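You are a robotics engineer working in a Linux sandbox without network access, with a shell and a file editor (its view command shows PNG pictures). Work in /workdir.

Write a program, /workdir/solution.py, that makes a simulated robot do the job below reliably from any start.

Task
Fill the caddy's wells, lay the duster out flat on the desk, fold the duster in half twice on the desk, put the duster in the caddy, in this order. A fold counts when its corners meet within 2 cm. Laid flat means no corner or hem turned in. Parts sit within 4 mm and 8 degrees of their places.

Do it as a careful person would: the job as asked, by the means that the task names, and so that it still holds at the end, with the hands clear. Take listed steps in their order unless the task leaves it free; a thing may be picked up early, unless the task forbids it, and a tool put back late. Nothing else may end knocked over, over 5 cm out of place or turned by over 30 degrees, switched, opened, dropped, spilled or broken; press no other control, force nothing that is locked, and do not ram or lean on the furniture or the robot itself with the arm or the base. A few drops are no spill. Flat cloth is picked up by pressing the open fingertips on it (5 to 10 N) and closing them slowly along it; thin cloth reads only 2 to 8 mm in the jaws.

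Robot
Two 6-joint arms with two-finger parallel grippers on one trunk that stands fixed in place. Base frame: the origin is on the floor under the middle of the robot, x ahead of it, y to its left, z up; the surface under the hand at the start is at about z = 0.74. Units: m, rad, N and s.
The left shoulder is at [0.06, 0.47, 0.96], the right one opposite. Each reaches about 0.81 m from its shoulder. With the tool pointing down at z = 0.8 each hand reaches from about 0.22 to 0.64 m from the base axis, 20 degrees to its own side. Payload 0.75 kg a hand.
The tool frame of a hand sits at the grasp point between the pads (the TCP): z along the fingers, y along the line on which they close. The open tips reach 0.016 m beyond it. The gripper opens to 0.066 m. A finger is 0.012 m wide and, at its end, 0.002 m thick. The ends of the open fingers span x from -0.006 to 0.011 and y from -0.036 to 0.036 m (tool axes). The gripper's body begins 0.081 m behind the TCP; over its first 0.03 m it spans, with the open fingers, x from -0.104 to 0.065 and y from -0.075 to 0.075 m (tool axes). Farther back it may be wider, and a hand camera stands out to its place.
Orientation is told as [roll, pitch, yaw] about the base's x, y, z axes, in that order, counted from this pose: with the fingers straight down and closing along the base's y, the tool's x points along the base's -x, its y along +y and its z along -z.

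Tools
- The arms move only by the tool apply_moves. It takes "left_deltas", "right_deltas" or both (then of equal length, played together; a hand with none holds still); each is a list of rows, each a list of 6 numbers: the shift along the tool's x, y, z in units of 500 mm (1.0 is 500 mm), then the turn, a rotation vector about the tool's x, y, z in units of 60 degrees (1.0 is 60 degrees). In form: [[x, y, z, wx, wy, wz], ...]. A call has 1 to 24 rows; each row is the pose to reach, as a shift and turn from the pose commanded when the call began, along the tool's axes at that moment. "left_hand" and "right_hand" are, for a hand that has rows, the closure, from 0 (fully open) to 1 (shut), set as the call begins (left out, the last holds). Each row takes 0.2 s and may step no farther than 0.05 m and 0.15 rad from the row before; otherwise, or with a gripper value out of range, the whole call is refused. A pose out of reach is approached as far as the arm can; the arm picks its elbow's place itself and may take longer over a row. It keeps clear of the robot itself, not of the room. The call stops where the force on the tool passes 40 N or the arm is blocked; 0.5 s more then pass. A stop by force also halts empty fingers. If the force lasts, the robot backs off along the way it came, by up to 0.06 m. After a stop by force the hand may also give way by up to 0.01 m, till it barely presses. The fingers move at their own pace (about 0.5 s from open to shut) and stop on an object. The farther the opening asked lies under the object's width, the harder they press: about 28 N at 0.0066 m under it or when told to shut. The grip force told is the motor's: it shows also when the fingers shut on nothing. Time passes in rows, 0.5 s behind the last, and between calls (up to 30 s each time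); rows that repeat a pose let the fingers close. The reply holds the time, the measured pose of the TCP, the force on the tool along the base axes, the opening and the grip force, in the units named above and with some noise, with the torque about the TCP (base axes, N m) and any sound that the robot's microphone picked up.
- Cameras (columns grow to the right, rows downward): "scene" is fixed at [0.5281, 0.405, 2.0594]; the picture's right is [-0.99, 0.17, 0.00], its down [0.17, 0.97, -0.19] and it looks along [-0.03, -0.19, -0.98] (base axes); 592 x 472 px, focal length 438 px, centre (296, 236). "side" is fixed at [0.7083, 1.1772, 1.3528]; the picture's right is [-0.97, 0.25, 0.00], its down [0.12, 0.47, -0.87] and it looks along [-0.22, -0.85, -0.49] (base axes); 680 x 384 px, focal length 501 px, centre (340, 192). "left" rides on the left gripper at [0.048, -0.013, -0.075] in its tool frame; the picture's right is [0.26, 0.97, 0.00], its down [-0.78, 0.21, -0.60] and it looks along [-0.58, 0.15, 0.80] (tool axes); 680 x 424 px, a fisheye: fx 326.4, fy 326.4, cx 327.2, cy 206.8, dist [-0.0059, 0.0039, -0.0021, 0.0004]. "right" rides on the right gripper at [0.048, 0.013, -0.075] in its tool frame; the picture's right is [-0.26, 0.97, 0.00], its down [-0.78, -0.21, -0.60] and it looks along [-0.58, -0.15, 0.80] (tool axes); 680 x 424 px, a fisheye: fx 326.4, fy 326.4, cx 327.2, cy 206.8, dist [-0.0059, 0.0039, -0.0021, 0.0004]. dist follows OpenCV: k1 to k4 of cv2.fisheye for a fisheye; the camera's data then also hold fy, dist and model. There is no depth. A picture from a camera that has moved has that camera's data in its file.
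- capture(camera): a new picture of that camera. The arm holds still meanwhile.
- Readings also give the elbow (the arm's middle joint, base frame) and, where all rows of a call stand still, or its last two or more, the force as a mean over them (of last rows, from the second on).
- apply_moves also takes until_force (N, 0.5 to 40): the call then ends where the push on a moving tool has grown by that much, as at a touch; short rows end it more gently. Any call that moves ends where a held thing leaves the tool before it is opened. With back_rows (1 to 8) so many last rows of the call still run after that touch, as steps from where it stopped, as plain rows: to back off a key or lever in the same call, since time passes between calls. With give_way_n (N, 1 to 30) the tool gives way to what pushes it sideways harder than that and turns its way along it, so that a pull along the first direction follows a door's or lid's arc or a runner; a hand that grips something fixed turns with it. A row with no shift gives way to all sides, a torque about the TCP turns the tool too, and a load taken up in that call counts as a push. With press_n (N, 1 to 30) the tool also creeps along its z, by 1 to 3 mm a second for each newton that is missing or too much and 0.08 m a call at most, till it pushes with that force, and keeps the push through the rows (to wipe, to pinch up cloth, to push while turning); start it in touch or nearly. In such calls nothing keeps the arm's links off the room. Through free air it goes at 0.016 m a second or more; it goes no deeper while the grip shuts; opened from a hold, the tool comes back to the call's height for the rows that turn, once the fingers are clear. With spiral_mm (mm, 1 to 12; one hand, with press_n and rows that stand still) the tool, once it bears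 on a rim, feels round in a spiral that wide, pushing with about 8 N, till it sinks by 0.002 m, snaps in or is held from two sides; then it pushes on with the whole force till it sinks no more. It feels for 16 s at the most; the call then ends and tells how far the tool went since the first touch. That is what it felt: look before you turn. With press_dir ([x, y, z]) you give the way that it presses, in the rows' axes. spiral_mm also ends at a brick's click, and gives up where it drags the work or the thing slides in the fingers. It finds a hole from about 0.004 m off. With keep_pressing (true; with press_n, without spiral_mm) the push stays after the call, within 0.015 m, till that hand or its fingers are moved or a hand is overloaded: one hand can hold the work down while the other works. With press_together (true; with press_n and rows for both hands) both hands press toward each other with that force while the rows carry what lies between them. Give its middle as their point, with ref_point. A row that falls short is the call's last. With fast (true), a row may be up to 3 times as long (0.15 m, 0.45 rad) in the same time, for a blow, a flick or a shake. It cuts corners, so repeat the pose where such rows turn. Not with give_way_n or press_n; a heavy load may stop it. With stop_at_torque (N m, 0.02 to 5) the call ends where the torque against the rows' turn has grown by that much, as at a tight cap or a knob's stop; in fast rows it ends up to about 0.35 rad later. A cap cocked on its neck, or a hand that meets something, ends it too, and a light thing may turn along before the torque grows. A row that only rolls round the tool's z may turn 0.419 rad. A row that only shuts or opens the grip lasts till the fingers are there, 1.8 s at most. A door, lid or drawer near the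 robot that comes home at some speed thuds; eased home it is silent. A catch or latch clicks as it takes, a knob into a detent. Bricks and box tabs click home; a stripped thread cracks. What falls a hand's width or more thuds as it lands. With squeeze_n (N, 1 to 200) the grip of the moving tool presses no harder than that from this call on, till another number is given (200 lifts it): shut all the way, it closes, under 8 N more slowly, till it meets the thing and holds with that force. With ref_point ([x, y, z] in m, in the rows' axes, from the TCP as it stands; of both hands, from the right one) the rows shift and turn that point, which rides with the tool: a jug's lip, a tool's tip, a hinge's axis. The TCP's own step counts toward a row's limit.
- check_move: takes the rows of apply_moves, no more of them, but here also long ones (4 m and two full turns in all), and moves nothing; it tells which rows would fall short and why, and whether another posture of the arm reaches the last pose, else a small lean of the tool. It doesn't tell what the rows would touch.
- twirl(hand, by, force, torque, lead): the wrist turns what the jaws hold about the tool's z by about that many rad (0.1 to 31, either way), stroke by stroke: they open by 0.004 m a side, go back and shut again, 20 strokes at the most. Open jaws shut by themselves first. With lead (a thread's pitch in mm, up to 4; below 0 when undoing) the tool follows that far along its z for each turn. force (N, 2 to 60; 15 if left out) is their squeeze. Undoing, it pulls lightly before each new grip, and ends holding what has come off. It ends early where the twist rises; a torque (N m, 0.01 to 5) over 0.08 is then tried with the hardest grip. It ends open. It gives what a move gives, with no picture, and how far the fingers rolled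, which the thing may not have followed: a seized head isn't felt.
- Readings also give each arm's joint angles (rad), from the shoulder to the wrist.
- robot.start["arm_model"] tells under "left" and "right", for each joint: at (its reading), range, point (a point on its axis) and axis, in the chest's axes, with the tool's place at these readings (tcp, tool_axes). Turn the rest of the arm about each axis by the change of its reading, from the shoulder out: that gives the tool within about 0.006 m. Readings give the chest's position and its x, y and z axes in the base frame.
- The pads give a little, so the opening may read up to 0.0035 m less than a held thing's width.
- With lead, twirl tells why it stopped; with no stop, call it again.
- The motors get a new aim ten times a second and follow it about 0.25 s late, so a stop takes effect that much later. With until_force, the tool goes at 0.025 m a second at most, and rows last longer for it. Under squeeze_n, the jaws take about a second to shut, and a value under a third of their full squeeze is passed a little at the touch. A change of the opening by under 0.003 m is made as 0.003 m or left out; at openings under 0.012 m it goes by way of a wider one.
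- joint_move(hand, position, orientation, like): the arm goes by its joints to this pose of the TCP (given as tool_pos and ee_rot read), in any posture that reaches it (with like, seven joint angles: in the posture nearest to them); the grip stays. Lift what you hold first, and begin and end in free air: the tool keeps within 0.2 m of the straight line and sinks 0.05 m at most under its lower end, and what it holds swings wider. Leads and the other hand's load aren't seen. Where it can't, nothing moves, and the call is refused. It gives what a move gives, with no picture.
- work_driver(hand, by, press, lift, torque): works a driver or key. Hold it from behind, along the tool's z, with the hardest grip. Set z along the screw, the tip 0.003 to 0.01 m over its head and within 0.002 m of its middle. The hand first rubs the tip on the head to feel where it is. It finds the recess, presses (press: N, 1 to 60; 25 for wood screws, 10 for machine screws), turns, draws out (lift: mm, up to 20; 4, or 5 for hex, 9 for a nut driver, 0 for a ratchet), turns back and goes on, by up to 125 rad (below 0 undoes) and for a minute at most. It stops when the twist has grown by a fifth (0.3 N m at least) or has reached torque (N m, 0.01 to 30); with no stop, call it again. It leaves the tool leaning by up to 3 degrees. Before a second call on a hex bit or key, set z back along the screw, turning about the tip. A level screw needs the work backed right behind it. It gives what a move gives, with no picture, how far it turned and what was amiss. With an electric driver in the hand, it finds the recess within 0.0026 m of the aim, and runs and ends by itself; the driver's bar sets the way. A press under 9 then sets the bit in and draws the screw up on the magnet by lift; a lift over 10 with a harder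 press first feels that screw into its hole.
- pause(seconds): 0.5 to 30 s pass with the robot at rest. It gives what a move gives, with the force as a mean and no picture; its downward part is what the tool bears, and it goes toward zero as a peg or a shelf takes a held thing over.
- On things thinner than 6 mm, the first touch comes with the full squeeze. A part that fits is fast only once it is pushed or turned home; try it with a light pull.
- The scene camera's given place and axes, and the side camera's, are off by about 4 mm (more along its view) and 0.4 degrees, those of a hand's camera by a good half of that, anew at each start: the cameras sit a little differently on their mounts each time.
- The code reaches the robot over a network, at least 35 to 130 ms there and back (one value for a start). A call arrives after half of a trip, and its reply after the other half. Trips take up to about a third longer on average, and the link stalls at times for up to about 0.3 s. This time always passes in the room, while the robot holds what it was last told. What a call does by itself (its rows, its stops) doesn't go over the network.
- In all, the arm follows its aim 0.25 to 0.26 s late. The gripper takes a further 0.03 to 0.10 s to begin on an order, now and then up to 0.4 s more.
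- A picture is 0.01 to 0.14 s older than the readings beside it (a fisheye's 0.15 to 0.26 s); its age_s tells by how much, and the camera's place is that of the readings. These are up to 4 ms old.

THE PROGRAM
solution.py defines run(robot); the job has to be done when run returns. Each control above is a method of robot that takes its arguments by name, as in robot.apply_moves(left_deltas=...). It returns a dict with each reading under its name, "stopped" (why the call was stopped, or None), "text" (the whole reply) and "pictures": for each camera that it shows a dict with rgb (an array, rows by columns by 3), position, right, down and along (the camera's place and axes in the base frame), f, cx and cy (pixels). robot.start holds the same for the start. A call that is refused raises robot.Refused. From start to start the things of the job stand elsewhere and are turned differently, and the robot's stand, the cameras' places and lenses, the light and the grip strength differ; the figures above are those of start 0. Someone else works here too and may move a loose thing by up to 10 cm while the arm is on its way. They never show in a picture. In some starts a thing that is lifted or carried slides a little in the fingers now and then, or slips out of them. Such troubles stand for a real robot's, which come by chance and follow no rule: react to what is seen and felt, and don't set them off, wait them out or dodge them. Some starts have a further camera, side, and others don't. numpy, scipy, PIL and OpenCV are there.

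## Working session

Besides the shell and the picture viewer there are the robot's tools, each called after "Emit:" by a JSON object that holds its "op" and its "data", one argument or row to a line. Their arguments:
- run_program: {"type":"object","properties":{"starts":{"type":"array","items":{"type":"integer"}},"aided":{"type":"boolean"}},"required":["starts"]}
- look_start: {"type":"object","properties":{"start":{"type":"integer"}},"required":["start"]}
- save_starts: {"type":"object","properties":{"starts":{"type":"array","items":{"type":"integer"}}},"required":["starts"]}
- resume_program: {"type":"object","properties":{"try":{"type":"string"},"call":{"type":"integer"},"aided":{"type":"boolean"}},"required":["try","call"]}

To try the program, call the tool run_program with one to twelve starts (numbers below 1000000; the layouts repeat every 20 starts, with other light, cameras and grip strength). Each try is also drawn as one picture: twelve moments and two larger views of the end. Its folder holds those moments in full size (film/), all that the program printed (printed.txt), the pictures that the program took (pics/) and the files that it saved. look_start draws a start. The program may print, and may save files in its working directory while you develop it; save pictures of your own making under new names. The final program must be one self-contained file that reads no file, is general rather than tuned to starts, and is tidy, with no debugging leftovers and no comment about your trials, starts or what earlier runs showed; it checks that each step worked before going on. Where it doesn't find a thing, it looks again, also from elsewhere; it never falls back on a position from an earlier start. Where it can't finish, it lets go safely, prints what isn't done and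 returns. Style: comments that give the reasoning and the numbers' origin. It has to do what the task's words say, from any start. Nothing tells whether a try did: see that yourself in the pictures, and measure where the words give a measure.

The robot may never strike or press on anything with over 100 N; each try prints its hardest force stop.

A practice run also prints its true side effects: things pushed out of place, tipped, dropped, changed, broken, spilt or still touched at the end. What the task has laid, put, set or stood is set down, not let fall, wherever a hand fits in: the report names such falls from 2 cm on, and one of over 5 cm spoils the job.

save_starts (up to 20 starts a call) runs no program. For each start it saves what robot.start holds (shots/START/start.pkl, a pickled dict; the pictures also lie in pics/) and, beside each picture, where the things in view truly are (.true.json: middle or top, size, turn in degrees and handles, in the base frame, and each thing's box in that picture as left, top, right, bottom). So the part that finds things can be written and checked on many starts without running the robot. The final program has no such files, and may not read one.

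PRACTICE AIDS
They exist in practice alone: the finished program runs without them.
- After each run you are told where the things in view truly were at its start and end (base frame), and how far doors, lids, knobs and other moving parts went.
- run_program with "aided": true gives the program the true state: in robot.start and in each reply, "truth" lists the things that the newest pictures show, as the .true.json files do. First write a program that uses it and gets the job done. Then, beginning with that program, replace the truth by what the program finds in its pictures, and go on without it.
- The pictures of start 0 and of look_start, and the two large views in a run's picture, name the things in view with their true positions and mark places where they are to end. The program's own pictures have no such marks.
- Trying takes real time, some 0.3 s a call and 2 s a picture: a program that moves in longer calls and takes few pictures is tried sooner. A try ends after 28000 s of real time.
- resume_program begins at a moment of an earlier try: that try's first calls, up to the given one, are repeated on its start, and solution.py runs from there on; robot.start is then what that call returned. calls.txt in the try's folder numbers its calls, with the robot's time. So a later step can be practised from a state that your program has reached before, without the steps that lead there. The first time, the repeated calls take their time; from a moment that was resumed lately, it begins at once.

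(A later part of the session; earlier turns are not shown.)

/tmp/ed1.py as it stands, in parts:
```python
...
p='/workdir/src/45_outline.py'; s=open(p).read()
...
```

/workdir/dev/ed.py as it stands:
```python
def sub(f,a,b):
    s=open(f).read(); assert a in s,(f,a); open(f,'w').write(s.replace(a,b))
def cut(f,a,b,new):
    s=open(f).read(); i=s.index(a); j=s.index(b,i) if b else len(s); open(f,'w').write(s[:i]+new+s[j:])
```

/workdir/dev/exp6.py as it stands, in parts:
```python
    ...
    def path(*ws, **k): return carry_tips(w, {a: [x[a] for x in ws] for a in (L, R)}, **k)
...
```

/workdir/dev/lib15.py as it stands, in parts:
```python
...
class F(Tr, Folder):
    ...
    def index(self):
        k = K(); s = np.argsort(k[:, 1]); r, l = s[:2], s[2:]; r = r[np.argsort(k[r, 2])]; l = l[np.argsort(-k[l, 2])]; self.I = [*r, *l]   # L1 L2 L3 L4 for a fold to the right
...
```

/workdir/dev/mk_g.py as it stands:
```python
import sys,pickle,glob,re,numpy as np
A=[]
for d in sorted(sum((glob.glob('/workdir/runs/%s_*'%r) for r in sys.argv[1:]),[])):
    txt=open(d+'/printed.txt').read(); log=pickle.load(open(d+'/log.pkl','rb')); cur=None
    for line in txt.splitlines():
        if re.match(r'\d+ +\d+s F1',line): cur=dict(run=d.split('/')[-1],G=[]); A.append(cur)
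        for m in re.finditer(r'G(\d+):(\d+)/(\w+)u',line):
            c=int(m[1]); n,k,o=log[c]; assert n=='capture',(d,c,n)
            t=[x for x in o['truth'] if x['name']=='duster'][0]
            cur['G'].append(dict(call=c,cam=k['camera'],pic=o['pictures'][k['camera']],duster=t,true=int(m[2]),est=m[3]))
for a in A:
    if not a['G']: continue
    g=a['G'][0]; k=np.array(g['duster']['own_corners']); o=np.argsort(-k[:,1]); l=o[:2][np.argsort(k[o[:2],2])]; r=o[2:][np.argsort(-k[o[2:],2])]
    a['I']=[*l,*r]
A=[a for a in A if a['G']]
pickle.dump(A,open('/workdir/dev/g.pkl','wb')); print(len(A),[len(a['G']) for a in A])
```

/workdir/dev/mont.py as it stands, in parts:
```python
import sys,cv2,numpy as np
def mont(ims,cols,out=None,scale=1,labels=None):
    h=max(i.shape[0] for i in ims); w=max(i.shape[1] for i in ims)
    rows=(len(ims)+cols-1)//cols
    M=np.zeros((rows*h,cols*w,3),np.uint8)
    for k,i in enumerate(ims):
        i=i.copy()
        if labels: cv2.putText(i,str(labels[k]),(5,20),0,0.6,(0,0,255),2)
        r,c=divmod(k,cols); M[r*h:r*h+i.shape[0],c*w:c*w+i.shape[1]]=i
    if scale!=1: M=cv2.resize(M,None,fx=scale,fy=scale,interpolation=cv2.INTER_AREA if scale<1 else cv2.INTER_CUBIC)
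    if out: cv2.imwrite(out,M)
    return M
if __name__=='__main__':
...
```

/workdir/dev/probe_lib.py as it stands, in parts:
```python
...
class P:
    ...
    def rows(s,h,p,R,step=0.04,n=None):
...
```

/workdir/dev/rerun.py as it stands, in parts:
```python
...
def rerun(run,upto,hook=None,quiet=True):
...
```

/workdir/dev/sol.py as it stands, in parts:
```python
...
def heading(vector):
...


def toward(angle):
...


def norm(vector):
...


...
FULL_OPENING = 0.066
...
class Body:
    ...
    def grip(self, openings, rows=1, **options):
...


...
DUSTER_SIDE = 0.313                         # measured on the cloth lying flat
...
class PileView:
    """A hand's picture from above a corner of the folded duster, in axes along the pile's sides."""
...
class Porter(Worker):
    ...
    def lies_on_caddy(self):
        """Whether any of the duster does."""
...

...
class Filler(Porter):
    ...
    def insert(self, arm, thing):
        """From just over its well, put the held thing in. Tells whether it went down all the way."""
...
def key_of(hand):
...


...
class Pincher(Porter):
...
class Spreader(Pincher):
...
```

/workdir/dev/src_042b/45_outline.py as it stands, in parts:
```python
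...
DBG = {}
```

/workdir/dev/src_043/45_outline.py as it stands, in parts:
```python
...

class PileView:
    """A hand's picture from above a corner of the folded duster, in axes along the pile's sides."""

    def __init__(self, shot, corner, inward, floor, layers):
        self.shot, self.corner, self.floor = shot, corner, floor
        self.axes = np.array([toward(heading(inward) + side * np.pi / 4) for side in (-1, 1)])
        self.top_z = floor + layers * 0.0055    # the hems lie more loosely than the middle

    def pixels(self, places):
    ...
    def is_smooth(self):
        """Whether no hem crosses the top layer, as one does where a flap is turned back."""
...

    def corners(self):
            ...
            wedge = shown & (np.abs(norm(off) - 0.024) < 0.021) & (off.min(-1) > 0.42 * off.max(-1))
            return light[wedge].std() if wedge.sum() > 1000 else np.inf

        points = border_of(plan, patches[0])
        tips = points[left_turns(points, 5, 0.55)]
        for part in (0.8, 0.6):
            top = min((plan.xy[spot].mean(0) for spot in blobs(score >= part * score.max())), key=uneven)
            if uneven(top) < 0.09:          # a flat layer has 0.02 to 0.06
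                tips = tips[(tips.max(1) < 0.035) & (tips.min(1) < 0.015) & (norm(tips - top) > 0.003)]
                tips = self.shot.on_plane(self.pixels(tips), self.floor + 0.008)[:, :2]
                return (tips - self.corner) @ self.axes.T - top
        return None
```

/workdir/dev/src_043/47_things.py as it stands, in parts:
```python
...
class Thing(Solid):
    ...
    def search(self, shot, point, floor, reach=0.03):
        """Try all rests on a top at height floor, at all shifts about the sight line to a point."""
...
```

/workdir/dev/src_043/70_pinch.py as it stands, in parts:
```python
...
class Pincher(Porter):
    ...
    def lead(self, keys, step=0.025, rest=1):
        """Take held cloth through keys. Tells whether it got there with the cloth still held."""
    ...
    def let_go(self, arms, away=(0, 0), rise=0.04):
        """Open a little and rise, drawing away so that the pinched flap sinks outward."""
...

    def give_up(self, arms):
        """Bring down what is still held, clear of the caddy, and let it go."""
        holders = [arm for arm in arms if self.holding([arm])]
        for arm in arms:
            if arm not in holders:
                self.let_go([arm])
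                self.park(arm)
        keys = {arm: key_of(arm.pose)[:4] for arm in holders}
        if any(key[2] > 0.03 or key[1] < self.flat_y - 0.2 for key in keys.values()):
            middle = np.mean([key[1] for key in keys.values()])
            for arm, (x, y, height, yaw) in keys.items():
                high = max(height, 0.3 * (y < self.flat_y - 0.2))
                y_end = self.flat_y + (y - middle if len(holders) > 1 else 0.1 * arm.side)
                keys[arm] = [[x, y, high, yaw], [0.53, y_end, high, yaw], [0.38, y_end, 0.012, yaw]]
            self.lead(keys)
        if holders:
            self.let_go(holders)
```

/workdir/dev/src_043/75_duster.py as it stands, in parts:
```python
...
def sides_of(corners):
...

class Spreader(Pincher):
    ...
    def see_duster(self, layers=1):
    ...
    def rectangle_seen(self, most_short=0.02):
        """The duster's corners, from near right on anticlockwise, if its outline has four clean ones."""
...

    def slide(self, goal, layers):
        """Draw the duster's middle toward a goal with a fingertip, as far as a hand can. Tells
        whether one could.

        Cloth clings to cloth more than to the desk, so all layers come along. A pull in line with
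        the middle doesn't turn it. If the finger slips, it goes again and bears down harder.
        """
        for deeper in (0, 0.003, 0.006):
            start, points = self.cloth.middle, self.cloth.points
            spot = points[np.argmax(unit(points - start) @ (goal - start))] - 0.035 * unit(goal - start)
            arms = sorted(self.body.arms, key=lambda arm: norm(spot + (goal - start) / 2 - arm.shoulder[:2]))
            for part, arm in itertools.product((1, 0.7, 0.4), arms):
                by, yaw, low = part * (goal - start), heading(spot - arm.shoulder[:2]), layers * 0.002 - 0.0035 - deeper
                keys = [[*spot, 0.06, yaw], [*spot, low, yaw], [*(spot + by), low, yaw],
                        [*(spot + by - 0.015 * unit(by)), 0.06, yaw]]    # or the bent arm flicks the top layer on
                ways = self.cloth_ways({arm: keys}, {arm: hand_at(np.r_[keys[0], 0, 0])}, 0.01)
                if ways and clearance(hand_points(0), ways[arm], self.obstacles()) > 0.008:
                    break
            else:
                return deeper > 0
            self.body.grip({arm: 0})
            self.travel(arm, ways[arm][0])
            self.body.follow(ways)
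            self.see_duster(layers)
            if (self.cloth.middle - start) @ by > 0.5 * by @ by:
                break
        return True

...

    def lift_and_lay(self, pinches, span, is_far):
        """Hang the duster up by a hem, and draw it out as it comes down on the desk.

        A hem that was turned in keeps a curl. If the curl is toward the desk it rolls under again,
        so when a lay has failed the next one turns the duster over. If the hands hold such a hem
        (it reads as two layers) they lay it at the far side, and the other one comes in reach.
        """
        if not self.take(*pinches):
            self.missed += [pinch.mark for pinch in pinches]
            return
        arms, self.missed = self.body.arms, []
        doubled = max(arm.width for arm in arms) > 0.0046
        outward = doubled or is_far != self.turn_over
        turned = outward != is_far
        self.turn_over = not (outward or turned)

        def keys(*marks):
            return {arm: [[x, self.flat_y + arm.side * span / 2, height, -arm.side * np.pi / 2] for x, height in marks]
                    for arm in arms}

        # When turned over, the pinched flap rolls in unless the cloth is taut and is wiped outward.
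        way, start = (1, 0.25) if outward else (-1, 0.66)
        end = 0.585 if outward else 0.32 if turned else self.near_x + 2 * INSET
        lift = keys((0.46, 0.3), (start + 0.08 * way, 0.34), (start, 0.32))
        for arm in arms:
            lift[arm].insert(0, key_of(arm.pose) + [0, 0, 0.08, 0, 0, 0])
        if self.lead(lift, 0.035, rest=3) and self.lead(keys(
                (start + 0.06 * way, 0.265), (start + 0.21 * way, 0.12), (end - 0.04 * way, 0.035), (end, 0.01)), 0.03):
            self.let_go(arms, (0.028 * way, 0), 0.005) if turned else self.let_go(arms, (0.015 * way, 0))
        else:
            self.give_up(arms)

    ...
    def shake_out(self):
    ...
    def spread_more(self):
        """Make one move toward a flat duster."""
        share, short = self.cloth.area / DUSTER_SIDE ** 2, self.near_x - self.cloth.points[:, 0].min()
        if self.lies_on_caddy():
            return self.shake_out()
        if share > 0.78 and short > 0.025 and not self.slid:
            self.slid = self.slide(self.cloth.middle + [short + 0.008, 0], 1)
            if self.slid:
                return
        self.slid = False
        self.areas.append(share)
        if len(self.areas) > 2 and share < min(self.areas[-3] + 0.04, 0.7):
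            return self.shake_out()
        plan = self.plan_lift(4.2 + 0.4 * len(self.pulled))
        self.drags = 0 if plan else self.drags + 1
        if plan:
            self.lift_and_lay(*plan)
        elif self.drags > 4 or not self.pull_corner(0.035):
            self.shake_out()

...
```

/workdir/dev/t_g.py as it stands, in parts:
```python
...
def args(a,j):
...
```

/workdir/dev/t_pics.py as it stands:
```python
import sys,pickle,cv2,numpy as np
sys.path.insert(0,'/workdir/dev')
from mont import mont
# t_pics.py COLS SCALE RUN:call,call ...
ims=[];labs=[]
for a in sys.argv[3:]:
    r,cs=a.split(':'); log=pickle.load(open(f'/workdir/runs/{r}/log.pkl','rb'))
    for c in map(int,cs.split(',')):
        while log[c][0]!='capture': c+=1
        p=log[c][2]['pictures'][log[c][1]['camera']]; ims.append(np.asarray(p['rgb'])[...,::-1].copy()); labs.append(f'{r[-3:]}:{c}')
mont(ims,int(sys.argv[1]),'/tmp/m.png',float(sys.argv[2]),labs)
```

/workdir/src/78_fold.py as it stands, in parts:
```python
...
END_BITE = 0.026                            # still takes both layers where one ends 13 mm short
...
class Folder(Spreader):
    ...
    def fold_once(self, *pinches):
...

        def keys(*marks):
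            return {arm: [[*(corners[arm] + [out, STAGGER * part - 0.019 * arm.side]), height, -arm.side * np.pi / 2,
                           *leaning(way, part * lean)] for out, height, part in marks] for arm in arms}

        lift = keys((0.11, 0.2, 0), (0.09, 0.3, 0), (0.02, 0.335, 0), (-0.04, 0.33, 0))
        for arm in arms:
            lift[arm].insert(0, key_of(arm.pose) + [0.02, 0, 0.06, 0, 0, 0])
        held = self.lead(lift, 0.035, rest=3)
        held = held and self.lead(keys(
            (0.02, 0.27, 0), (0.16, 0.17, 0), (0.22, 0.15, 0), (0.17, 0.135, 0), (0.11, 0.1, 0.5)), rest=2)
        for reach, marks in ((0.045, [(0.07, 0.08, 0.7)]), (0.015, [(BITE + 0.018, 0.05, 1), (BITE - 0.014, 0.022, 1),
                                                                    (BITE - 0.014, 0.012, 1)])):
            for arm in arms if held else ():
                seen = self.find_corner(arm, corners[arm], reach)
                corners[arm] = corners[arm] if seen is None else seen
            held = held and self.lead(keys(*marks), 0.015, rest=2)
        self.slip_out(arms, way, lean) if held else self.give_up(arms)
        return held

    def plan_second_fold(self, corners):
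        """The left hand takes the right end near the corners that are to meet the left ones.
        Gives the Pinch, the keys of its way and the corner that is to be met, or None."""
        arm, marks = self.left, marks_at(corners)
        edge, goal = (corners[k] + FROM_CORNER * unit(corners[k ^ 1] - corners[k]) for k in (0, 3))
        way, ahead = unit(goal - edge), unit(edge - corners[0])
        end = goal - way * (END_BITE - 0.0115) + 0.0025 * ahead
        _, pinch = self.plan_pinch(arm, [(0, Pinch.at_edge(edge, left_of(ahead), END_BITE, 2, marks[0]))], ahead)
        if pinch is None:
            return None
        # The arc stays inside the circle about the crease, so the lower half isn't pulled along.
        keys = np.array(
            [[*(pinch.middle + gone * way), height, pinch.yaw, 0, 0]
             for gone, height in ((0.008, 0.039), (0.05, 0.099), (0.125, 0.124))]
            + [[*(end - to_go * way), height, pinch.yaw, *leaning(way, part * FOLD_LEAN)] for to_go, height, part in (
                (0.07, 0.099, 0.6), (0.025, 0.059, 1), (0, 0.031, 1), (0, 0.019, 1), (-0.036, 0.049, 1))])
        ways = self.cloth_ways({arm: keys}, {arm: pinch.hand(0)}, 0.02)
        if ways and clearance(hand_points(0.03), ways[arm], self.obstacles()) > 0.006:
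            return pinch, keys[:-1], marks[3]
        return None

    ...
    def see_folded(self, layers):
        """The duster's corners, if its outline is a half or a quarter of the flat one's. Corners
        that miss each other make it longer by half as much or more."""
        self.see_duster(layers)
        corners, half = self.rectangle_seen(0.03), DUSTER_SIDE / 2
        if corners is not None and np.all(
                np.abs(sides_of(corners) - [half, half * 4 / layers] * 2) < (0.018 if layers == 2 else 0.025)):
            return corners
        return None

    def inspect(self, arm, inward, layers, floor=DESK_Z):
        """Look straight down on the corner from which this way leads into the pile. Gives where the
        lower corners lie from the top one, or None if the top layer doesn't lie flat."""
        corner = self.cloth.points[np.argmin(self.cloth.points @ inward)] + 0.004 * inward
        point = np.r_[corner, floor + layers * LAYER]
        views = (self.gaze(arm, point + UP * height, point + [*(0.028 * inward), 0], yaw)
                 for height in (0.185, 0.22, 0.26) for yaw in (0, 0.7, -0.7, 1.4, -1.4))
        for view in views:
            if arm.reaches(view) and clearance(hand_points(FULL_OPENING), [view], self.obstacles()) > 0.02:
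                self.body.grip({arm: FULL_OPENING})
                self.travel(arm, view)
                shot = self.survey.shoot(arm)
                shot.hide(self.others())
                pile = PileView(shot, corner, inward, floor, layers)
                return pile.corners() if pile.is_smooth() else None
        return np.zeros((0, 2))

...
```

```bash
cd /workdir && cat > /tmp/s.py <<'E'
import re,glob,numpy as np
np.set_printoptions(precision=1,suppress=True,linewidth=200)
P=r'max \d+ '+' '.join([r'\((-?\d+),(-?\d+)\)']*4)
for run in ('043','048'):
    desk=[];pre=[];tray=[]
    for f in glob.glob(f'/workdir/runs/{run}_*/printed.txt'):
        t=open(f).read()
        desk+=[np.array(m,float).reshape(4,2) for m in re.findall('F2 '+P,t)]
        for m in re.findall(r'L0\.\d+ '+P+r' \d+ '+P,t): m=np.array(m,float).reshape(2,4,2); pre.append(m[0]); tray.append(m[1])
    desk,pre,tray=map(np.array,(desk,pre,tray)); print(run,len(desk),len(tray))
    for n,a in (('desk',desk),('pre',pre),('tray',tray)): print(n,a.mean(0).ravel(),a.std(0).ravel())
    mx=lambda a:np.linalg.norm(a[:,:,None]-a[:,None],axis=-1).max((1,2))
    for dy in (0,2,3,4,5,6):
        print(dy,end=': ')
        for dx in (-2,0,2,4):
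            s=np.array([[0,0],[0,0],[dx,dy],[dx,dy]])
            print('dx%d desk %.1f/%.2f tray %.1f/%.2f'%(dx,mx(desk+s).mean(),(mx(desk+s)>19.5).mean(),mx(tray+s).mean(),(mx(tray+s)>19.5).mean()),end=' | ')
        print()
E
python3 /tmp/s.py; python3 dev/t_pics.py 3 0.7 048_start409:399,361 048_start411:349 048_start415:374 048_start405:318 048_start412:731
```

```text
043 24 12
desk [-4.   2.8  1.2 -2.9 -0.4 -7.2  3.2  7.2] [2.5 1.9 3.2 2.4 2.4 2.8 3.2 2.1]
pre [-4.3  1.8  2.5 -3.7  1.2 -6.3  0.8  8.4] [3.1 1.4 3.1 0.8 2.8 1.4 2.9 1.8]
tray [-2.9  3.2  4.2 -3.2  1.8 -7.3 -3.1  7.4] [2.6 3.6 3.  1.6 2.7 2.2 2.6 2.7]
0: dx-2 desk 16.2/0.08 tray 17.3/0.17 | dx0 desk 16.3/0.08 tray 17.3/0.08 | dx2 desk 16.4/0.08 tray 17.3/0.17 | dx4 desk 16.9/0.17 tray 17.6/0.25 | 
2: dx-2 desk 16.4/0.12 tray 17.7/0.17 | dx0 desk 16.5/0.08 tray 17.3/0.17 | dx2 desk 16.7/0.08 tray 17.4/0.08 | dx4 desk 17.2/0.21 tray 17.6/0.17 | 
3: dx-2 desk 16.8/0.17 tray 18.1/0.17 | dx0 desk 16.8/0.17 tray 17.7/0.17 | dx2 desk 17.0/0.21 tray 17.5/0.17 | dx4 desk 17.6/0.25 tray 17.7/0.17 | 
4: dx-2 desk 17.2/0.21 tray 18.7/0.25 | dx0 desk 17.3/0.25 tray 18.2/0.25 | dx2 desk 17.5/0.25 tray 18.0/0.25 | dx4 desk 18.0/0.25 tray 18.0/0.17 | 
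5: dx-2 desk 17.8/0.25 tray 19.3/0.33 | dx0 desk 17.8/0.29 tray 18.7/0.25 | dx2 desk 18.1/0.33 tray 18.4/0.25 | dx4 desk 18.6/0.42 tray 18.4/0.33 | 
6: dx-2 desk 18.5/0.38 tray 19.9/0.33 | dx0 desk 18.5/0.38 tray 19.3/0.25 | dx2 desk 18.8/0.42 tray 18.9/0.33 | dx4 desk 19.2/0.46 tray 18.9/0.33 | 
048 14 11
desk [-4.7  4.4  0.9 -2.3 -0.7 -6.9  4.4  4.7] [3.4 2.6 2.8 1.5 2.7 2.6 2.8 2.7]
pre [-3.4  2.6  1.9 -3.4 -0.5 -6.5  2.2  7.1] [3.7 3.  2.6 1.5 2.3 2.4 3.1 3.8]
tray [-2.4  6.9  3.4 -2.6 -0.3 -8.3 -0.9  3.9] [3.9 3.2 3.8 3.1 2.2 2.8 4.1 2.4]
0: dx-2 desk 15.8/0.00 tray 18.3/0.27 | dx0 desk 16.1/0.07 tray 18.3/0.27 | dx2 desk 16.6/0.14 tray 18.6/0.36 | dx4 desk 17.4/0.14 tray 18.9/0.36 | 
2: dx-2 desk 15.6/0.00 tray 17.7/0.27 | dx0 desk 15.8/0.00 tray 17.6/0.27 | dx2 desk 16.3/0.14 tray 17.7/0.27 | dx4 desk 17.0/0.14 tray 17.9/0.27 | 
3: dx-2 desk 15.5/0.00 tray 17.6/0.36 | dx0 desk 15.8/0.00 tray 17.4/0.27 | dx2 desk 16.3/0.14 tray 17.4/0.27 | dx4 desk 17.0/0.14 tray 17.6/0.27 | 
4: dx-2 desk 15.5/0.00 tray 17.5/0.18 | dx0 desk 15.7/0.00 tray 17.3/0.18 | dx2 desk 16.3/0.07 tray 17.3/0.18 | dx4 desk 17.0/0.14 tray 17.5/0.27 | 
5: dx-2 desk 15.6/0.00 tray 17.4/0.18 | dx0 desk 15.8/0.07 tray 17.3/0.09 | dx2 desk 16.3/0.07 tray 17.3/0.18 | dx4 desk 17.2/0.21 tray 17.5/0.18 | 
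6: dx-2 desk 15.7/0.00 tray 17.6/0.18 | dx0 desk 16.0/0.07 tray 17.3/0.18 | dx2 desk 16.5/0.07 tray 17.3/0.09 | dx4 desk 17.4/0.21 tray 17.5/0.27 | 
```

View /tmp/m.png

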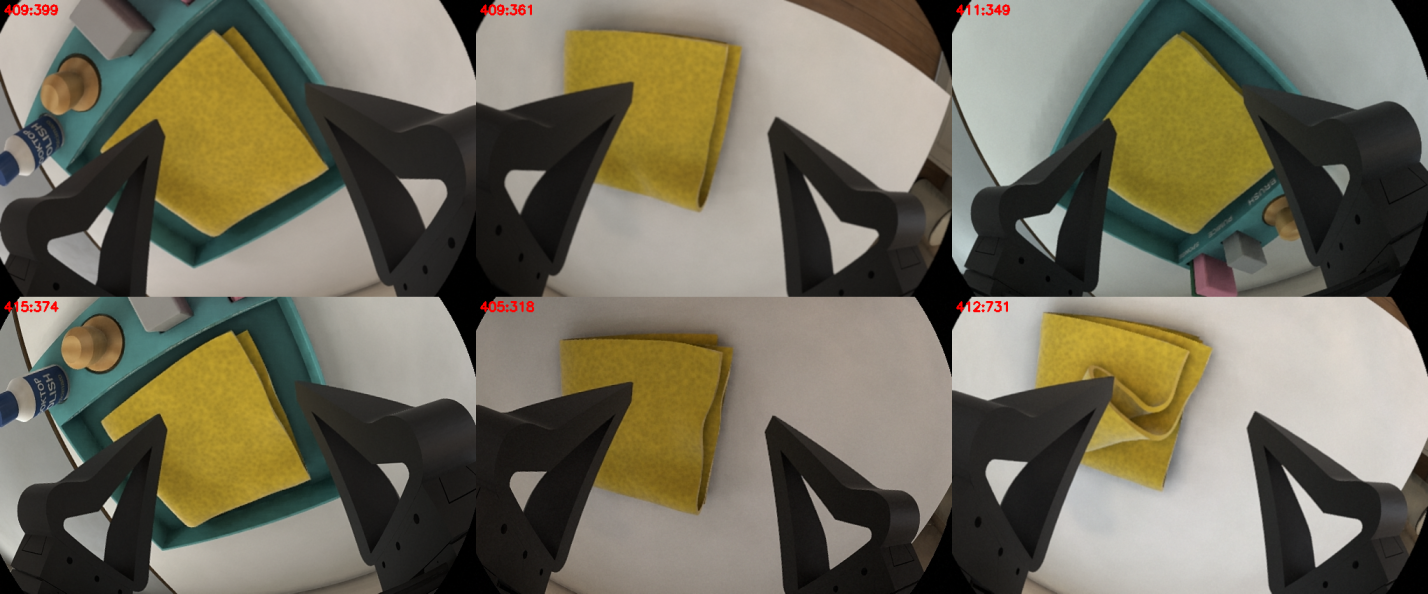

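```bash
cd /workdir && cat > /tmp/d.py <<'E'
import sys; sys.path.insert(0,'/workdir/dev')
from rerun import *
def hook(m,r):
    wg=m.Spreader.lift_and_lay; ld=m.Pincher.lead; st=[]
    def f(s,p,span,far):
        st[:]=[span,np.linalg.norm(p[0].inner-p[1].inner)]; wg(s,p,span,far)
        print(sys.argv[1][-3:],r.i,np.round(np.array(st)*1000),file=sys.stderr); st.clear()
    def g(s,keys,*a,**k):
        o=ld(s,keys,*a,**k)
        if st: st.append(m.key_of(s.left.pose)[1]-m.key_of(s.right.pose)[1]-st[0])
        return o
    m.Spreader.lift_and_lay=f; m.Pincher.lead=g
rerun(sys.argv[1],int(sys.argv[2]),hook)
E
time (printf '048_start406 720\n048_start412 665\n048_start419 285\n048_start408 300\n048_start410 497\n048_start414 272\n' | OMP_NUM_THREADS=1 xargs -P2 -L1 python3 /tmp/d.py)
```

```text
406 213 [263. 262.  -2.  -2.]
412 260 [271. 186.  -8. -14.]
412 440 [267. 283.  -5.  -2.]
412 449 [271. 270.]
412 494 [284. 265.   1.  -3.]
412 554 [270. 188.   5.  -2.]
406 622 [277. 262.   4.  -1.]
406 631 [268. 278.]
406 651 [268. 278.   0.  -2.]
406 674 [281. 222. -26. -25.]
406 695 [281. 255. -11. -11.]
406 717 [268. 189. -62. -63.]
412 659 [270. 272.  -4.  -7.]
419 239 [267. 219.  -2.  -5.]
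408 250 [256. 224.   5.  -4.]
419 258 [274. 284.  -0.  -1.]
408 272 [276. 276.   0.   4.]
419 279 [276. 277.  -2.  -3.]
408 295 [280. 274.  -0.   1.]
414 245 [268. 267.  -1.  -3.]
414 267 [274. 277.  -4.  -3.]
410 261 [263. 235.   0.  -3.]
410 284 [275. 277.  -4.  -4.]
410 491 [277. 265.  -3.  -3.]

real	1m11.400s
user	2m3.008s
sys	0m6.980s
```

```bash
cd /workdir && python3 - <<'E'
import sys; sys.path.insert(0,'/workdir/dev')
from ed import *
f='src/75_duster.py'
sub(f,'''    def lift_and_lay(self, pinches, span, is_far):''','''    def lift_and_lay(self, pinches, full_span, is_far):''')
sub(f,'''        self.turn_over = not (outward or turned)

        def keys(*marks):
            return {arm: [[x, self.flat_y + arm.side * span / 2, height, -arm.side * np.pi / 2] for x, height in marks]
                    for arm in arms}
''','''        self.turn_over = not (outward or turned)
        span = min(full_span, norm(pinches[0].inner - pinches[1].inner) + 0.03)

        def keys(*marks):
            return {arm: [[x, self.flat_y + arm.side * span / 2, height, -arm.side * np.pi / 2] for x, height in marks]
                    for arm in arms}

        def apart():
            return key_of(self.left.pose)[1] - key_of(self.right.pose)[1]
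''')
sub(f,'''        if self.lead(lift, 0.035, rest=3) and self.lead(keys(
''','''        held = self.lead(lift, 0.035, rest=3)
        # Where a side is turned under, less hem lies between the hands than was reckoned. So they
        # part by steps, and only till it holds them back; free hands come within 5 mm of their aim.
        while held and span < full_span and apart() > span - 0.01:
            span = min(span + 0.025, full_span)
            held = self.lead(keys((start, 0.32)), rest=2)
        span = min(span, apart() + 0.008)
        if held and self.lead(keys(
''')
sub(f,'''    def slide(self, goal, layers):''','''    def folded_corners(self, layers):
        """The duster's corners, if its outline is a half or a quarter of the flat one's. Corners
        that miss each other make it longer by half as much or more."""
        corners, half = self.rectangle_seen(0.03), DUSTER_SIDE / 2
        if corners is not None and np.all(
                np.abs(sides_of(corners) - [half, half * 4 / layers] * 2) < (0.018 if layers == 2 else 0.025)):
            return corners
        return None

    def slide(self, goal, layers):''')
sub(f,'''        if self.lies_on_caddy():
            return self.shake_out()
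''','''        if self.lies_on_caddy() or self.folded_corners(4) is not None:     # dragging doesn't open a neat pile
            return self.shake_out()
''')
f='src/78_fold.py'
cut(f,'''        """The duster's corners, if its outline is a half or a quarter''','''    def inspect(''','''        self.see_duster(layers)
        return self.folded_corners(layers)

''')
sub(f,'end = goal - way * (END_BITE - 0.0115) + 0.0025 * ahead','end = goal - way * (END_BITE - 0.008) + 0.001 * ahead')
sub('src/70_pinch.py','''        if holders:
            self.let_go(holders)
''','''        if holders:
            self.let_go(holders)
            self.body.grip({arm: FULL_OPENING for arm in holders})
''')
E
python3 dev/build.py && cat dev/t_dry8.py | head -50; cat > /tmp/d.py <<'E'
import sys; sys.path.insert(0,'/workdir/dev')
from rerun import *
import cv2
def hook(m,r):
    c0=m.PileView.corners
    def f(s):
        o=c0(s)
        if r.i>=317: print(r.i,o,file=sys.stderr)
        return o
    m.PileView.corners=f
m,w,log=rerun('048_start405',318,hook); print(w.inset)
E
python3 /tmp/d.py; python3 dev/t_pics.py 1 2 048_start405:318
```

```text
from t_plan import *; from fake import patch; import pickle,sys,types
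from sol import *
import sol
S=pickle.load(open('parked.pkl','rb'))
sol.PileView=lambda *a:types.SimpleNamespace(is_smooth=lambda:False)
for i in range(0,20):
    w,T=world(i); patch(w); w.__class__=sol.Job; w.survey.reset('caddy',S[i][1],[1,1,1]); y=w.flat_y; X=w.near_x+.035
    for t in w.things: t.in_well=True
    w.survey.shoot=lambda arm=None: types.SimpleNamespace(hide=lambda x:0)
    def meet(arm,c,inw,*a):
        w.cloth=types.SimpleNamespace(points=c,middle=c.mean(0),drawn=None); r=w.inspect(arm,unit(np.array(inw,float)),*a); return None if r is not None else '%.2f/%.1f'%(arm.pose[2,3],key_of(arm.pose)[3])
    out=[i]; c=rectangle((X+.078,.23),np.array([.155,.32])); out+=[meet(w.left,c,(1,-1),2),meet(w.left,c,(1,1),2)]
    (tray,),(way,)=tray_lines(w.survey.caddy[None]); goal=tray-RUN_UP*way
    c=goal+rectangle((0,0),np.array([.157,.157]))@about_z(heading(way))[:2,:2].T; w.spine=way
    p=w.plan_stow(w.by_spine(c)); out.append(p and ('%.2f'%norm(np.array(p[1][1][4:])),w.stow(*p),np.round(key_of(w.right.pose),2).tolist()))
    out.append(meet(w.right,c-goal+tray,w.spine+left_of(w.spine),4,.745))
    print(*out)
0.013213339084260235318 [[-0.008  0.035]
 [-0.007 -0.007]
 [ 0.008 -0.015]]
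```

View /tmp/m.png

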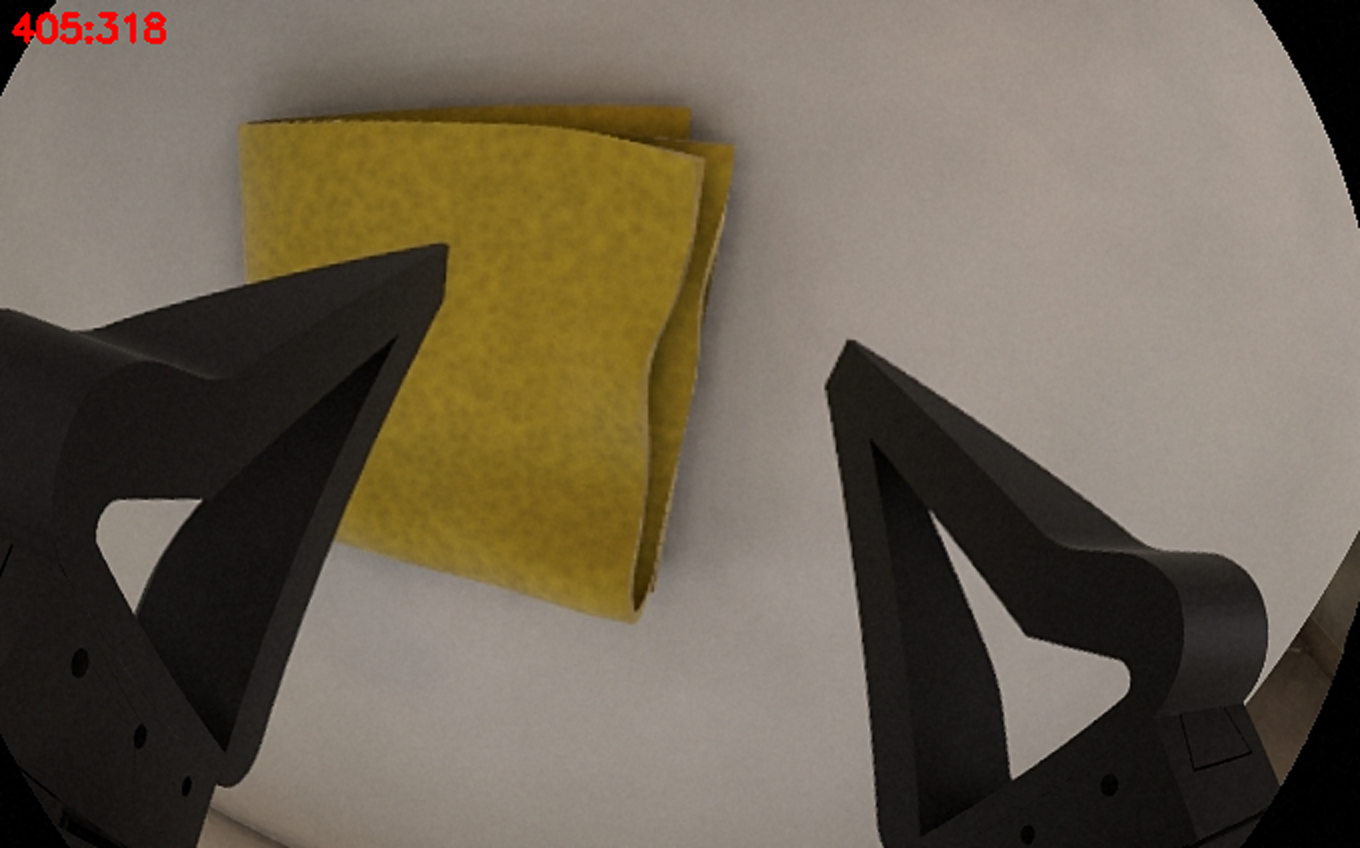

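```bash
cd /workdir/dev && python3 mk_g.py 042 043 048 | tail -2; cat > t_g7.py <<'E'
import sys; sys.path.insert(0,'/workdir/dev')
from t_g import *
import inspect as I_
src=open('/workdir/src/45_outline.py').read(); src=src[src.index('class PileView'):]
for name,(a1,b1),(a2,b2) in [('now',('x','x'),('x','x')),('max.028',('tips.max(1) < 0.035','tips.max(1) < 0.028'),('x','x')),('turn.7',('5, 0.55','5, 0.7'),('x','x')),('turn.85',('5, 0.55','5, 0.85'),('x','x')),('both',('5, 0.55','5, 0.7'),('tips.max(1) < 0.035','tips.max(1) < 0.028'))]:
    ns=dict(vars(sol)); exec(src.replace(a1,b1).replace(a2,b2),ns); PV=ns['PileView']
    rng=np.random.default_rng(1); rows=[]
    for rep in range(2):
      for n,a in enumerate(A):
        for j in range(len(a['G'])):
            sh,c,inw,fl,ly,k=args(a,j); v=PV(sh,c+rng.normal(0,.002,2),toward(heading(inw)+rng.normal(0,.04)),fl,ly)
            if not v.is_smooth(): continue
            t=v.corners()
            if j==0: inset=-t[:,1].min(initial=0)
            if j>1 and t is not None and len(t): t=np.vstack([t,t.min(0)+(.003,inset)])
            P=None if t is None else np.vstack([t,(0,0)]); rows.append((ly,n+j/10,a['G'][j]['true'],99 if P is None else norm(P[:,None]-P).max()*1000))
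    r=np.array(rows); print(name,len(r),'false rej',int(((r[:,2]<=19.5)&(r[:,3]>=19.5)).sum()),'false acc',[(x[1],round(x[2]),round(x[3])) for x in rows if x[2]>20.4 and x[3]<19.5])
    if name in('now','both'): print('  ',[(x[1],round(x[2]),round(x[3])) for x in rows if x[2]<=19.5 and x[3]>=19.5])
E
time python3 t_g7.py
```

```text
73 [4, 3, 4, 4, 4, 4, 2, 4, 3, 4, 2, 3, 4, 4, 4, 2, 3, 2, 4, 3, 4, 4, 3, 4, 4, 4, 4, 4, 2, 4, 4, 3, 3, 4, 4, 4, 4, 4, 3, 3, 3, 3, 4, 4, 3, 3, 3, 3, 4, 4, 4, 4, 3, 3, 3, 4, 3, 4, 4, 3, 2, 4, 4, 4, 4, 4, 4, 4, 3, 3, 4, 4, 4]
now 492 false rej 26 false acc [(64.3, 24, 16), (64.3, 24, 16)]
   [(0.2, 15, 22), (3.3, 17, 22), (8.2, 19, 20), (11.2, 19, 27), (14.3, 18, 21), (19.2, 19, 21), (37.3, 18, 21), (40.2, 16, 21), (43.2, 17, 33), (44.2, 17, 21), (45.2, 19, 26), (52.2, 17, 23), (57.3, 18, 21), (0.2, 15, 21), (1.2, 17, 22), (3.3, 17, 22), (8.2, 19, 20), (11.2, 19, 27), (14.3, 18, 21), (19.2, 19, 21), (37.3, 18, 20), (40.2, 16, 24), (44.2, 17, 22), (45.2, 19, 26), (52.2, 17, 23), (57.3, 18, 20)]
max.028 492 false rej 26 false acc [(64.3, 24, 16), (64.3, 24, 16)]
turn.7 492 false rej 26 false acc [(64.3, 24, 16), (64.3, 24, 16), (65.3, 23, 18)]
turn.85 492 false rej 24 false acc [(4.3, 26, 0), (12.3, 25, 0), (64.3, 24, 16), (65.3, 23, 0), (12.3, 25, 0), (21.3, 21, 0), (64.3, 24, 16), (65.3, 23, 18)]
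both 492 false rej 26 false acc [(64.3, 24, 16), (64.3, 24, 16), (65.3, 23, 18)]
   [(0.2, 15, 22), (3.3, 17, 22), (8.2, 19, 20), (11.2, 19, 27), (14.3, 18, 21), (16.2, 17, 20), (19.2, 19, 21), (37.3, 18, 21), (44.2, 17, 21), (45.2, 19, 26), (52.2, 17, 23), (57.3, 18, 21), (0.2, 15, 21), (1.2, 17, 22), (3.3, 17, 22), (8.2, 19, 20), (11.2, 19, 27), (14.3, 18, 21), (16.2, 17, 21), (19.2, 19, 21), (37.3, 18, 20), (40.2, 16, 20), (44.2, 17, 22), (45.2, 19, 26), (52.2, 17, 23), (57.3, 18, 20)]
real	4m10.590s
user	4m10.098s
sys	0m1.279s
```

```bash
cd /workdir && sed -i 's/tips.max(1) < 0.035/tips.max(1) < 0.03/' src/45_outline.py && python3 dev/build.py && cat src/00_head.py && python3 - <<'E'
import ast,re,collections
s=open('/workdir/solution.py').read(); t=ast.parse(s)
names=[n.name for n in ast.walk(t) if isinstance(n,(ast.FunctionDef,ast.ClassDef))]
for n in t.body:
    if isinstance(n,ast.Assign): names+=[x.id for tg in n.targets for x in ast.walk(tg) if isinstance(x,ast.Name)]
attrs={n.attr for n in ast.walk(t) if isinstance(n,ast.Attribute) and isinstance(n.ctx,ast.Store)}
loads={n.attr for n in ast.walk(t) if isinstance(n,ast.Attribute) and isinstance(n.ctx,ast.Load)}|{n.id for n in ast.walk(t) if isinstance(n,ast.Name) and isinstance(n.ctx,ast.Load)}
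print('unused',[n for n in list(names)+list(attrs) if n not in loads])
print('long',[(i+1,len(l)) for i,l in enumerate(s.splitlines()) if len(l)>122])
print(len(s.splitlines()),[l.strip() for l in s.splitlines() if re.search(r'print\(|open\(|truth|trial|DBG|sleep|\bruns?\b',l)])
E
python3 -m pyflakes solution.py 2>&1 | head; cat src/10_geometry.py | sed -n 60,101p; grep -hn '#\|"""' src/30_camera.py src/35_solids.py src/40_survey.py src/47_things.py src/65_fill.py | cut -c1-170 | grep -v -- '-----'
```

```text
"""Fill the caddy's wells, spread the duster, fold it twice and lay it in the caddy."""
import copy
import itertools

import cv2
import numpy as np
from scipy.spatial.transform import Rotation

unused ['run']
long [(1119, 124), (1131, 123), (1210, 123), (1450, 128), (2442, 128)]
2637 ['"""A grid on a level plane, for seeing a picture from above. Rows run along x, columns along y."""', '"""For each cell, the share of a hem that runs from it toward higher columns, and that falls', '"""Its parts\' outlines, without what runs over another part or is down in the well."""', 'print(f"Not done in full: the duster\'s corners are {self.gap * 100:.1f} cm apart.")', 'def run(robot):', 'print(f"Not done: {\'; \'.join(name for name, *_ in steps[k:])} ({trouble}).")', 'print(f"Not done: putting the caddy back ({trouble}).")']
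python3.13: No module named pyflakes
    """Fingers down, leaning their tips toward the heading yaw; they close across that heading."""
    return about_z(yaw) @ about_y(-lean) @ DOWN_AXES


def wrap(angle):
    return (angle + np.pi) % (2 * np.pi) - np.pi


def heading(vector):
    return np.arctan2(vector[1], vector[0])


def toward(angle):
    return np.array([np.cos(angle), np.sin(angle)])


def norm(vector):
    return np.linalg.norm(vector, axis=-1)


def unit(vector):
    return vector / (norm(vector)[..., None] + 1e-12)


def gap(a, b):
    """The distance and the angle between two poses."""
    cosine = (np.trace(a[:3, :3].T @ b[:3, :3]) - 1) / 2
    return norm(a[:3, 3] - b[:3, 3]), np.arccos(np.clip(cosine, -1, 1))


def between(a, b, part):
    spin = turn_vector(b[:3, :3] @ a[:3, :3].T)
    return pose(a[:3, 3] + part * (b[:3, 3] - a[:3, 3]), turn(part * spin) @ a[:3, :3])


def line(a, b, step=0.03, count=None):
    """The poses of a straight move from a (left out) to b."""
    distance, angle = gap(a, b)
    count = count or max(1, int(np.ceil(max(distance / step, angle / 0.11))))
    return [between(a, b, k / count) for k in range(1, count + 1)]


2:# Pictures
5:    """The image's values at an array of (column, row)."""
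18:    """The connected parts of a mask, the largest first."""
25:    """A picture with its camera. Colours are told relative to the white desk, which takes out
26:    the camera's cast and exposure."""
33:        self.pose = self.given              # the Survey puts the true pose here
46:        # The robot is near black and without hue, as is the border of a fisheye's picture.
53:        """Take no edges from where these things are in the picture."""
62:        """Of all that lies where the desk is, the desk has the brightest weakest channel."""
101:        """Look across each point of an edge for the image's steepest rise along its normal.
105:        """
127:    """A grid on a level plane, for seeing a picture from above. Rows run along x, columns along y."""
145:# An edge is three arrays: points, tangents, and normals toward the side where the image is higher.
166:    """The rim of a round (size: one diameter) or square hole, with normals pointing outward."""
177:    """The outline of a box that stands on z = 0, seen from eye, with normals pointing inward.
178:    Edges of a face that is seen at less than a slant are left out: it mirrors the desk."""
2:# Solids, for keeping the hands off what they aren't to touch
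5:    """Points that fill a box, no farther apart than step."""
10:# In the tool's frame: the fingers' rail, the block beside it, the camera, and the wrist's motors.
11:# The outer measures are the task's; their division was read from pictures of the hand.
16:# A finger is a wedge, 12 by 2 mm at its end and about 40 by 42 mm at the rail.
27:    """A box or a cylinder. Its pose is that of its foot's middle."""
41:    """The least distance to any of the solids that points get when carried through these poses."""
46:# The slab that the arms are bolted to, with 5 mm to spare.
2:# The survey: where the desk and the caddy are, and how the joints and the cameras are off.
3:# The caddy's measures were taken from close pictures; its y axis points to the row of wells.
12:# The block with the wells, and the tray's three walls: the middle and the size of each.
15:STAND_FRONT, STAND_TOP = 0.19, 0.92         # the slab that the arms are bolted to
24:    """How far inside the desk's edges points lie."""
29:    """A Kalman filter over edges seen in all cameras.
33:    """
46:            # The task says that the fingertips lie only some millimetres from where they are read.
69:        """The caddy may have been shifted by about so much."""
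81:        """The tool's true pose when a hand's picture was taken."""
85:        """The true pose of a hand's camera in the tool's frame."""
96:        """Edge points found in a picture: (part, points in its frame, pixels, normals), and the
97:        share of the caddy's edges in view that was found."""
104:            # A ratio of colours finds the outline from afar; a difference isn't biased by blur.
107:            # The rims lie about 10 mm from other edges; a wider search would mistake them.
114:            if part == "desk":              # the stand can hide the desk's edge and pass for it
131:        """Fit the state to a picture, looking for edges up to reach pixels away.
135:        """
152:                # Strays count little. Neighbours share their errors, so each counts as 1.5 px off.
167:        """The desk's edge nearest to the robot and its two ends, as steps in brightness."""
179:        """The large teal patch, of which the duster may cover much. Of its four sides, the wells'
180:        one has the most gaps."""
2:# The four things that go into the wells
5:    """Points on a body of revolution with this profile of (radius, height)."""
15:    """The outline of a convex body seen from eye, as an edge with normals pointing inward."""
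29:    """An image that is about 1 on this colour and about 0 on the desk, the caddy and the others.
33:    """
41:        image = cv2.morphologyEx(image, cv2.MORPH_CLOSE, disc(3))   # the seam between the colours
42:    elif colour == "grey":                  # without hue, and 15 to 50 % darker than the desk
45:        image = shot.white * 1.5            # white: told from the desk only by its shadow
50:    """Parts are (colour, points of a convex body), the one that is easiest to find first."""
54:        self.name, self.hold = name, hold   # hold: how high above its foot it is gripped
60:        self.failures = 0                   # how often it was taken up in vain
61:        self.held = self.held_width = None  # its pose in the tool's frame, and the opening on it
67:        """Its parts' outlines, without what runs over another part or is down in the well."""
83:        """The ways in which it can stand or lie on a level top, standing first."""
92:        """Where the scene camera sees patches of its colour on the desk, the likeliest first."""
97:            # Shadows are grey, too, but they lie beside something dark or coloured. In the caddy
98:            # it shows as a gap in the teal.
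107:        if colour in ("grey", "tan"):       # as are the steel table and the floor
120:        """Try all rests on a top at height floor, at all shifts about the sight line to a point."""
123:        # In a shadow the desk is as grey as the pumice, but a shadow has no sharp edges.
149:        if self.is_grey:                    # any block has such edges, but the others have colours
155:        """Fit a pose to the picture, shifting and turning it by about spread in the pivot's axes.
158:        """
179:            for _ in range(4):              # weighted as in Survey.fit
188:    """Their measures were taken from close pictures. The short ones come first, so that the
189:    hand doesn't have to work beside the tall ones."""
2:# Filling the wells. They leave only 1.2 mm of play and have no chamfer, so each thing is lined up
3:# in the picture of the hand that holds it.
5:BEFORE = pose(-UP * 0.06)                   # the last look before a grasp is from here
10:        """Look closely at a spot. If the thing is there, note how it stands or lies."""
26:        """See where everything is, and look closely at what isn't where it was."""
41:        """Search the desk with the hands' cameras."""
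51:        """(cost, grasp in the thing's frame, width there) of all that this arm can do now."""
67:                    # After a failure the costs are shuffled, so that another grasp is tried.
75:        """A pose costs the more, the tighter the room, the straighter the elbow and the farther the
76:        wrist is rolled."""
81:        """The lowest clear way for a held thing: if it slips out, it doesn't fall far."""
94:        """The cheapest (arm, grasp, width, goal) that takes a thing to one of the (cost, pose)."""
118:        """To a free spot in easy reach of the right hand, clear of where the caddy may turn."""
134:        """Tells whether the thing is in the fingers."""
145:            # The play in the gears shifts camera and fingers alike, so aim by the picture.
157:        """Where the held thing is. It may have slid or swung between the pads."""
173:        """Carry the held thing to a pose. Tells whether it is still in the fingers."""
182:        """The tool pose that stands the held thing upright over its goal, with its foot at z."""
188:        """From just over its well, put the held thing in. Tells whether it went down all the way."""
212:                    return True             # if it has left the fingers, it can only have gone down
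223:        """Note whether a hand's picture shows the thing down in its well."""
231:        """Stand the held thing on the desk."""
259:        """Where the caddy should stand so that the right hand has no farther than limit to go."""
268:        """(thing, plan, whether it goes into its well), or None."""
270:        # The hand's camera sees the foot of what it holds only at leans from 0 to about 0.35.
272:        # If nothing can go in from where it is, stand aside what hems the caddy in, lies or is far off.
```

```bash
cd /workdir && awk 'length>122{print FILENAME": "FNR": "$0}' src/*.py; grep -l lift_and_lay dev/t_*.py; cat dev/fake.py | head -40
```

```text
src/47_things.py: 138:                     rise = 0.3 * rise + (0.3 * sample(sharp, (inside + outside) / 2) - 0.1) * (sample(image, inside) > 0.15)
src/47_things.py: 150:             inside = shot.project(carry(where, lattice(self.size * (-0.3, -0.3, 0.1), self.size * (0.3, 0.3, 0.9), 0.006)))
src/50_worker.py: 30:             Solid(on_desk(self.survey.caddy) @ pose([*middle, 0]), (*size, CADDY_SIZE[2])) for middle, size in CADDY_PARTS]
src/60_caddy.py: 132:             free = norm(self.cloth.points - carry(on_desk(self.survey.caddy), grip[:3, 3])[:2]).min() if self.cloth.found else 1
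src/78_fold.py: 141:                 hands = [shifted(hands[0], UP * up) for up in np.linspace(0.06, 0, 7)] + hands + [shifted(hands[-1], UP * 0.06)]
# a kinematic stand-in robot, to catch exceptions and unreachable poses without the simulator
from replay import *
from scipy.spatial.transform import Rotation
def patch(w):
    b=w.body
    def play(commands,openings=None,**k):
        for a,rows in commands.items():
            a.aim_joints=rows[-1]; a.aim=a.forward(rows[-1]); a.joints=getattr(a,'goal_joints',rows[-1]); a.read=a.forward(a.joints); a.force=np.array([0,0,11.])
            if openings and a in openings: a.width=max(openings[a],.003)
    def swing(a,t): play({a:a.commands([t])})
    b.play=play; b.swing=swing; w.look_closely=lambda *a,**k: np.zeros(2); w.give_up=lambda a: print('GIVEUP')
```

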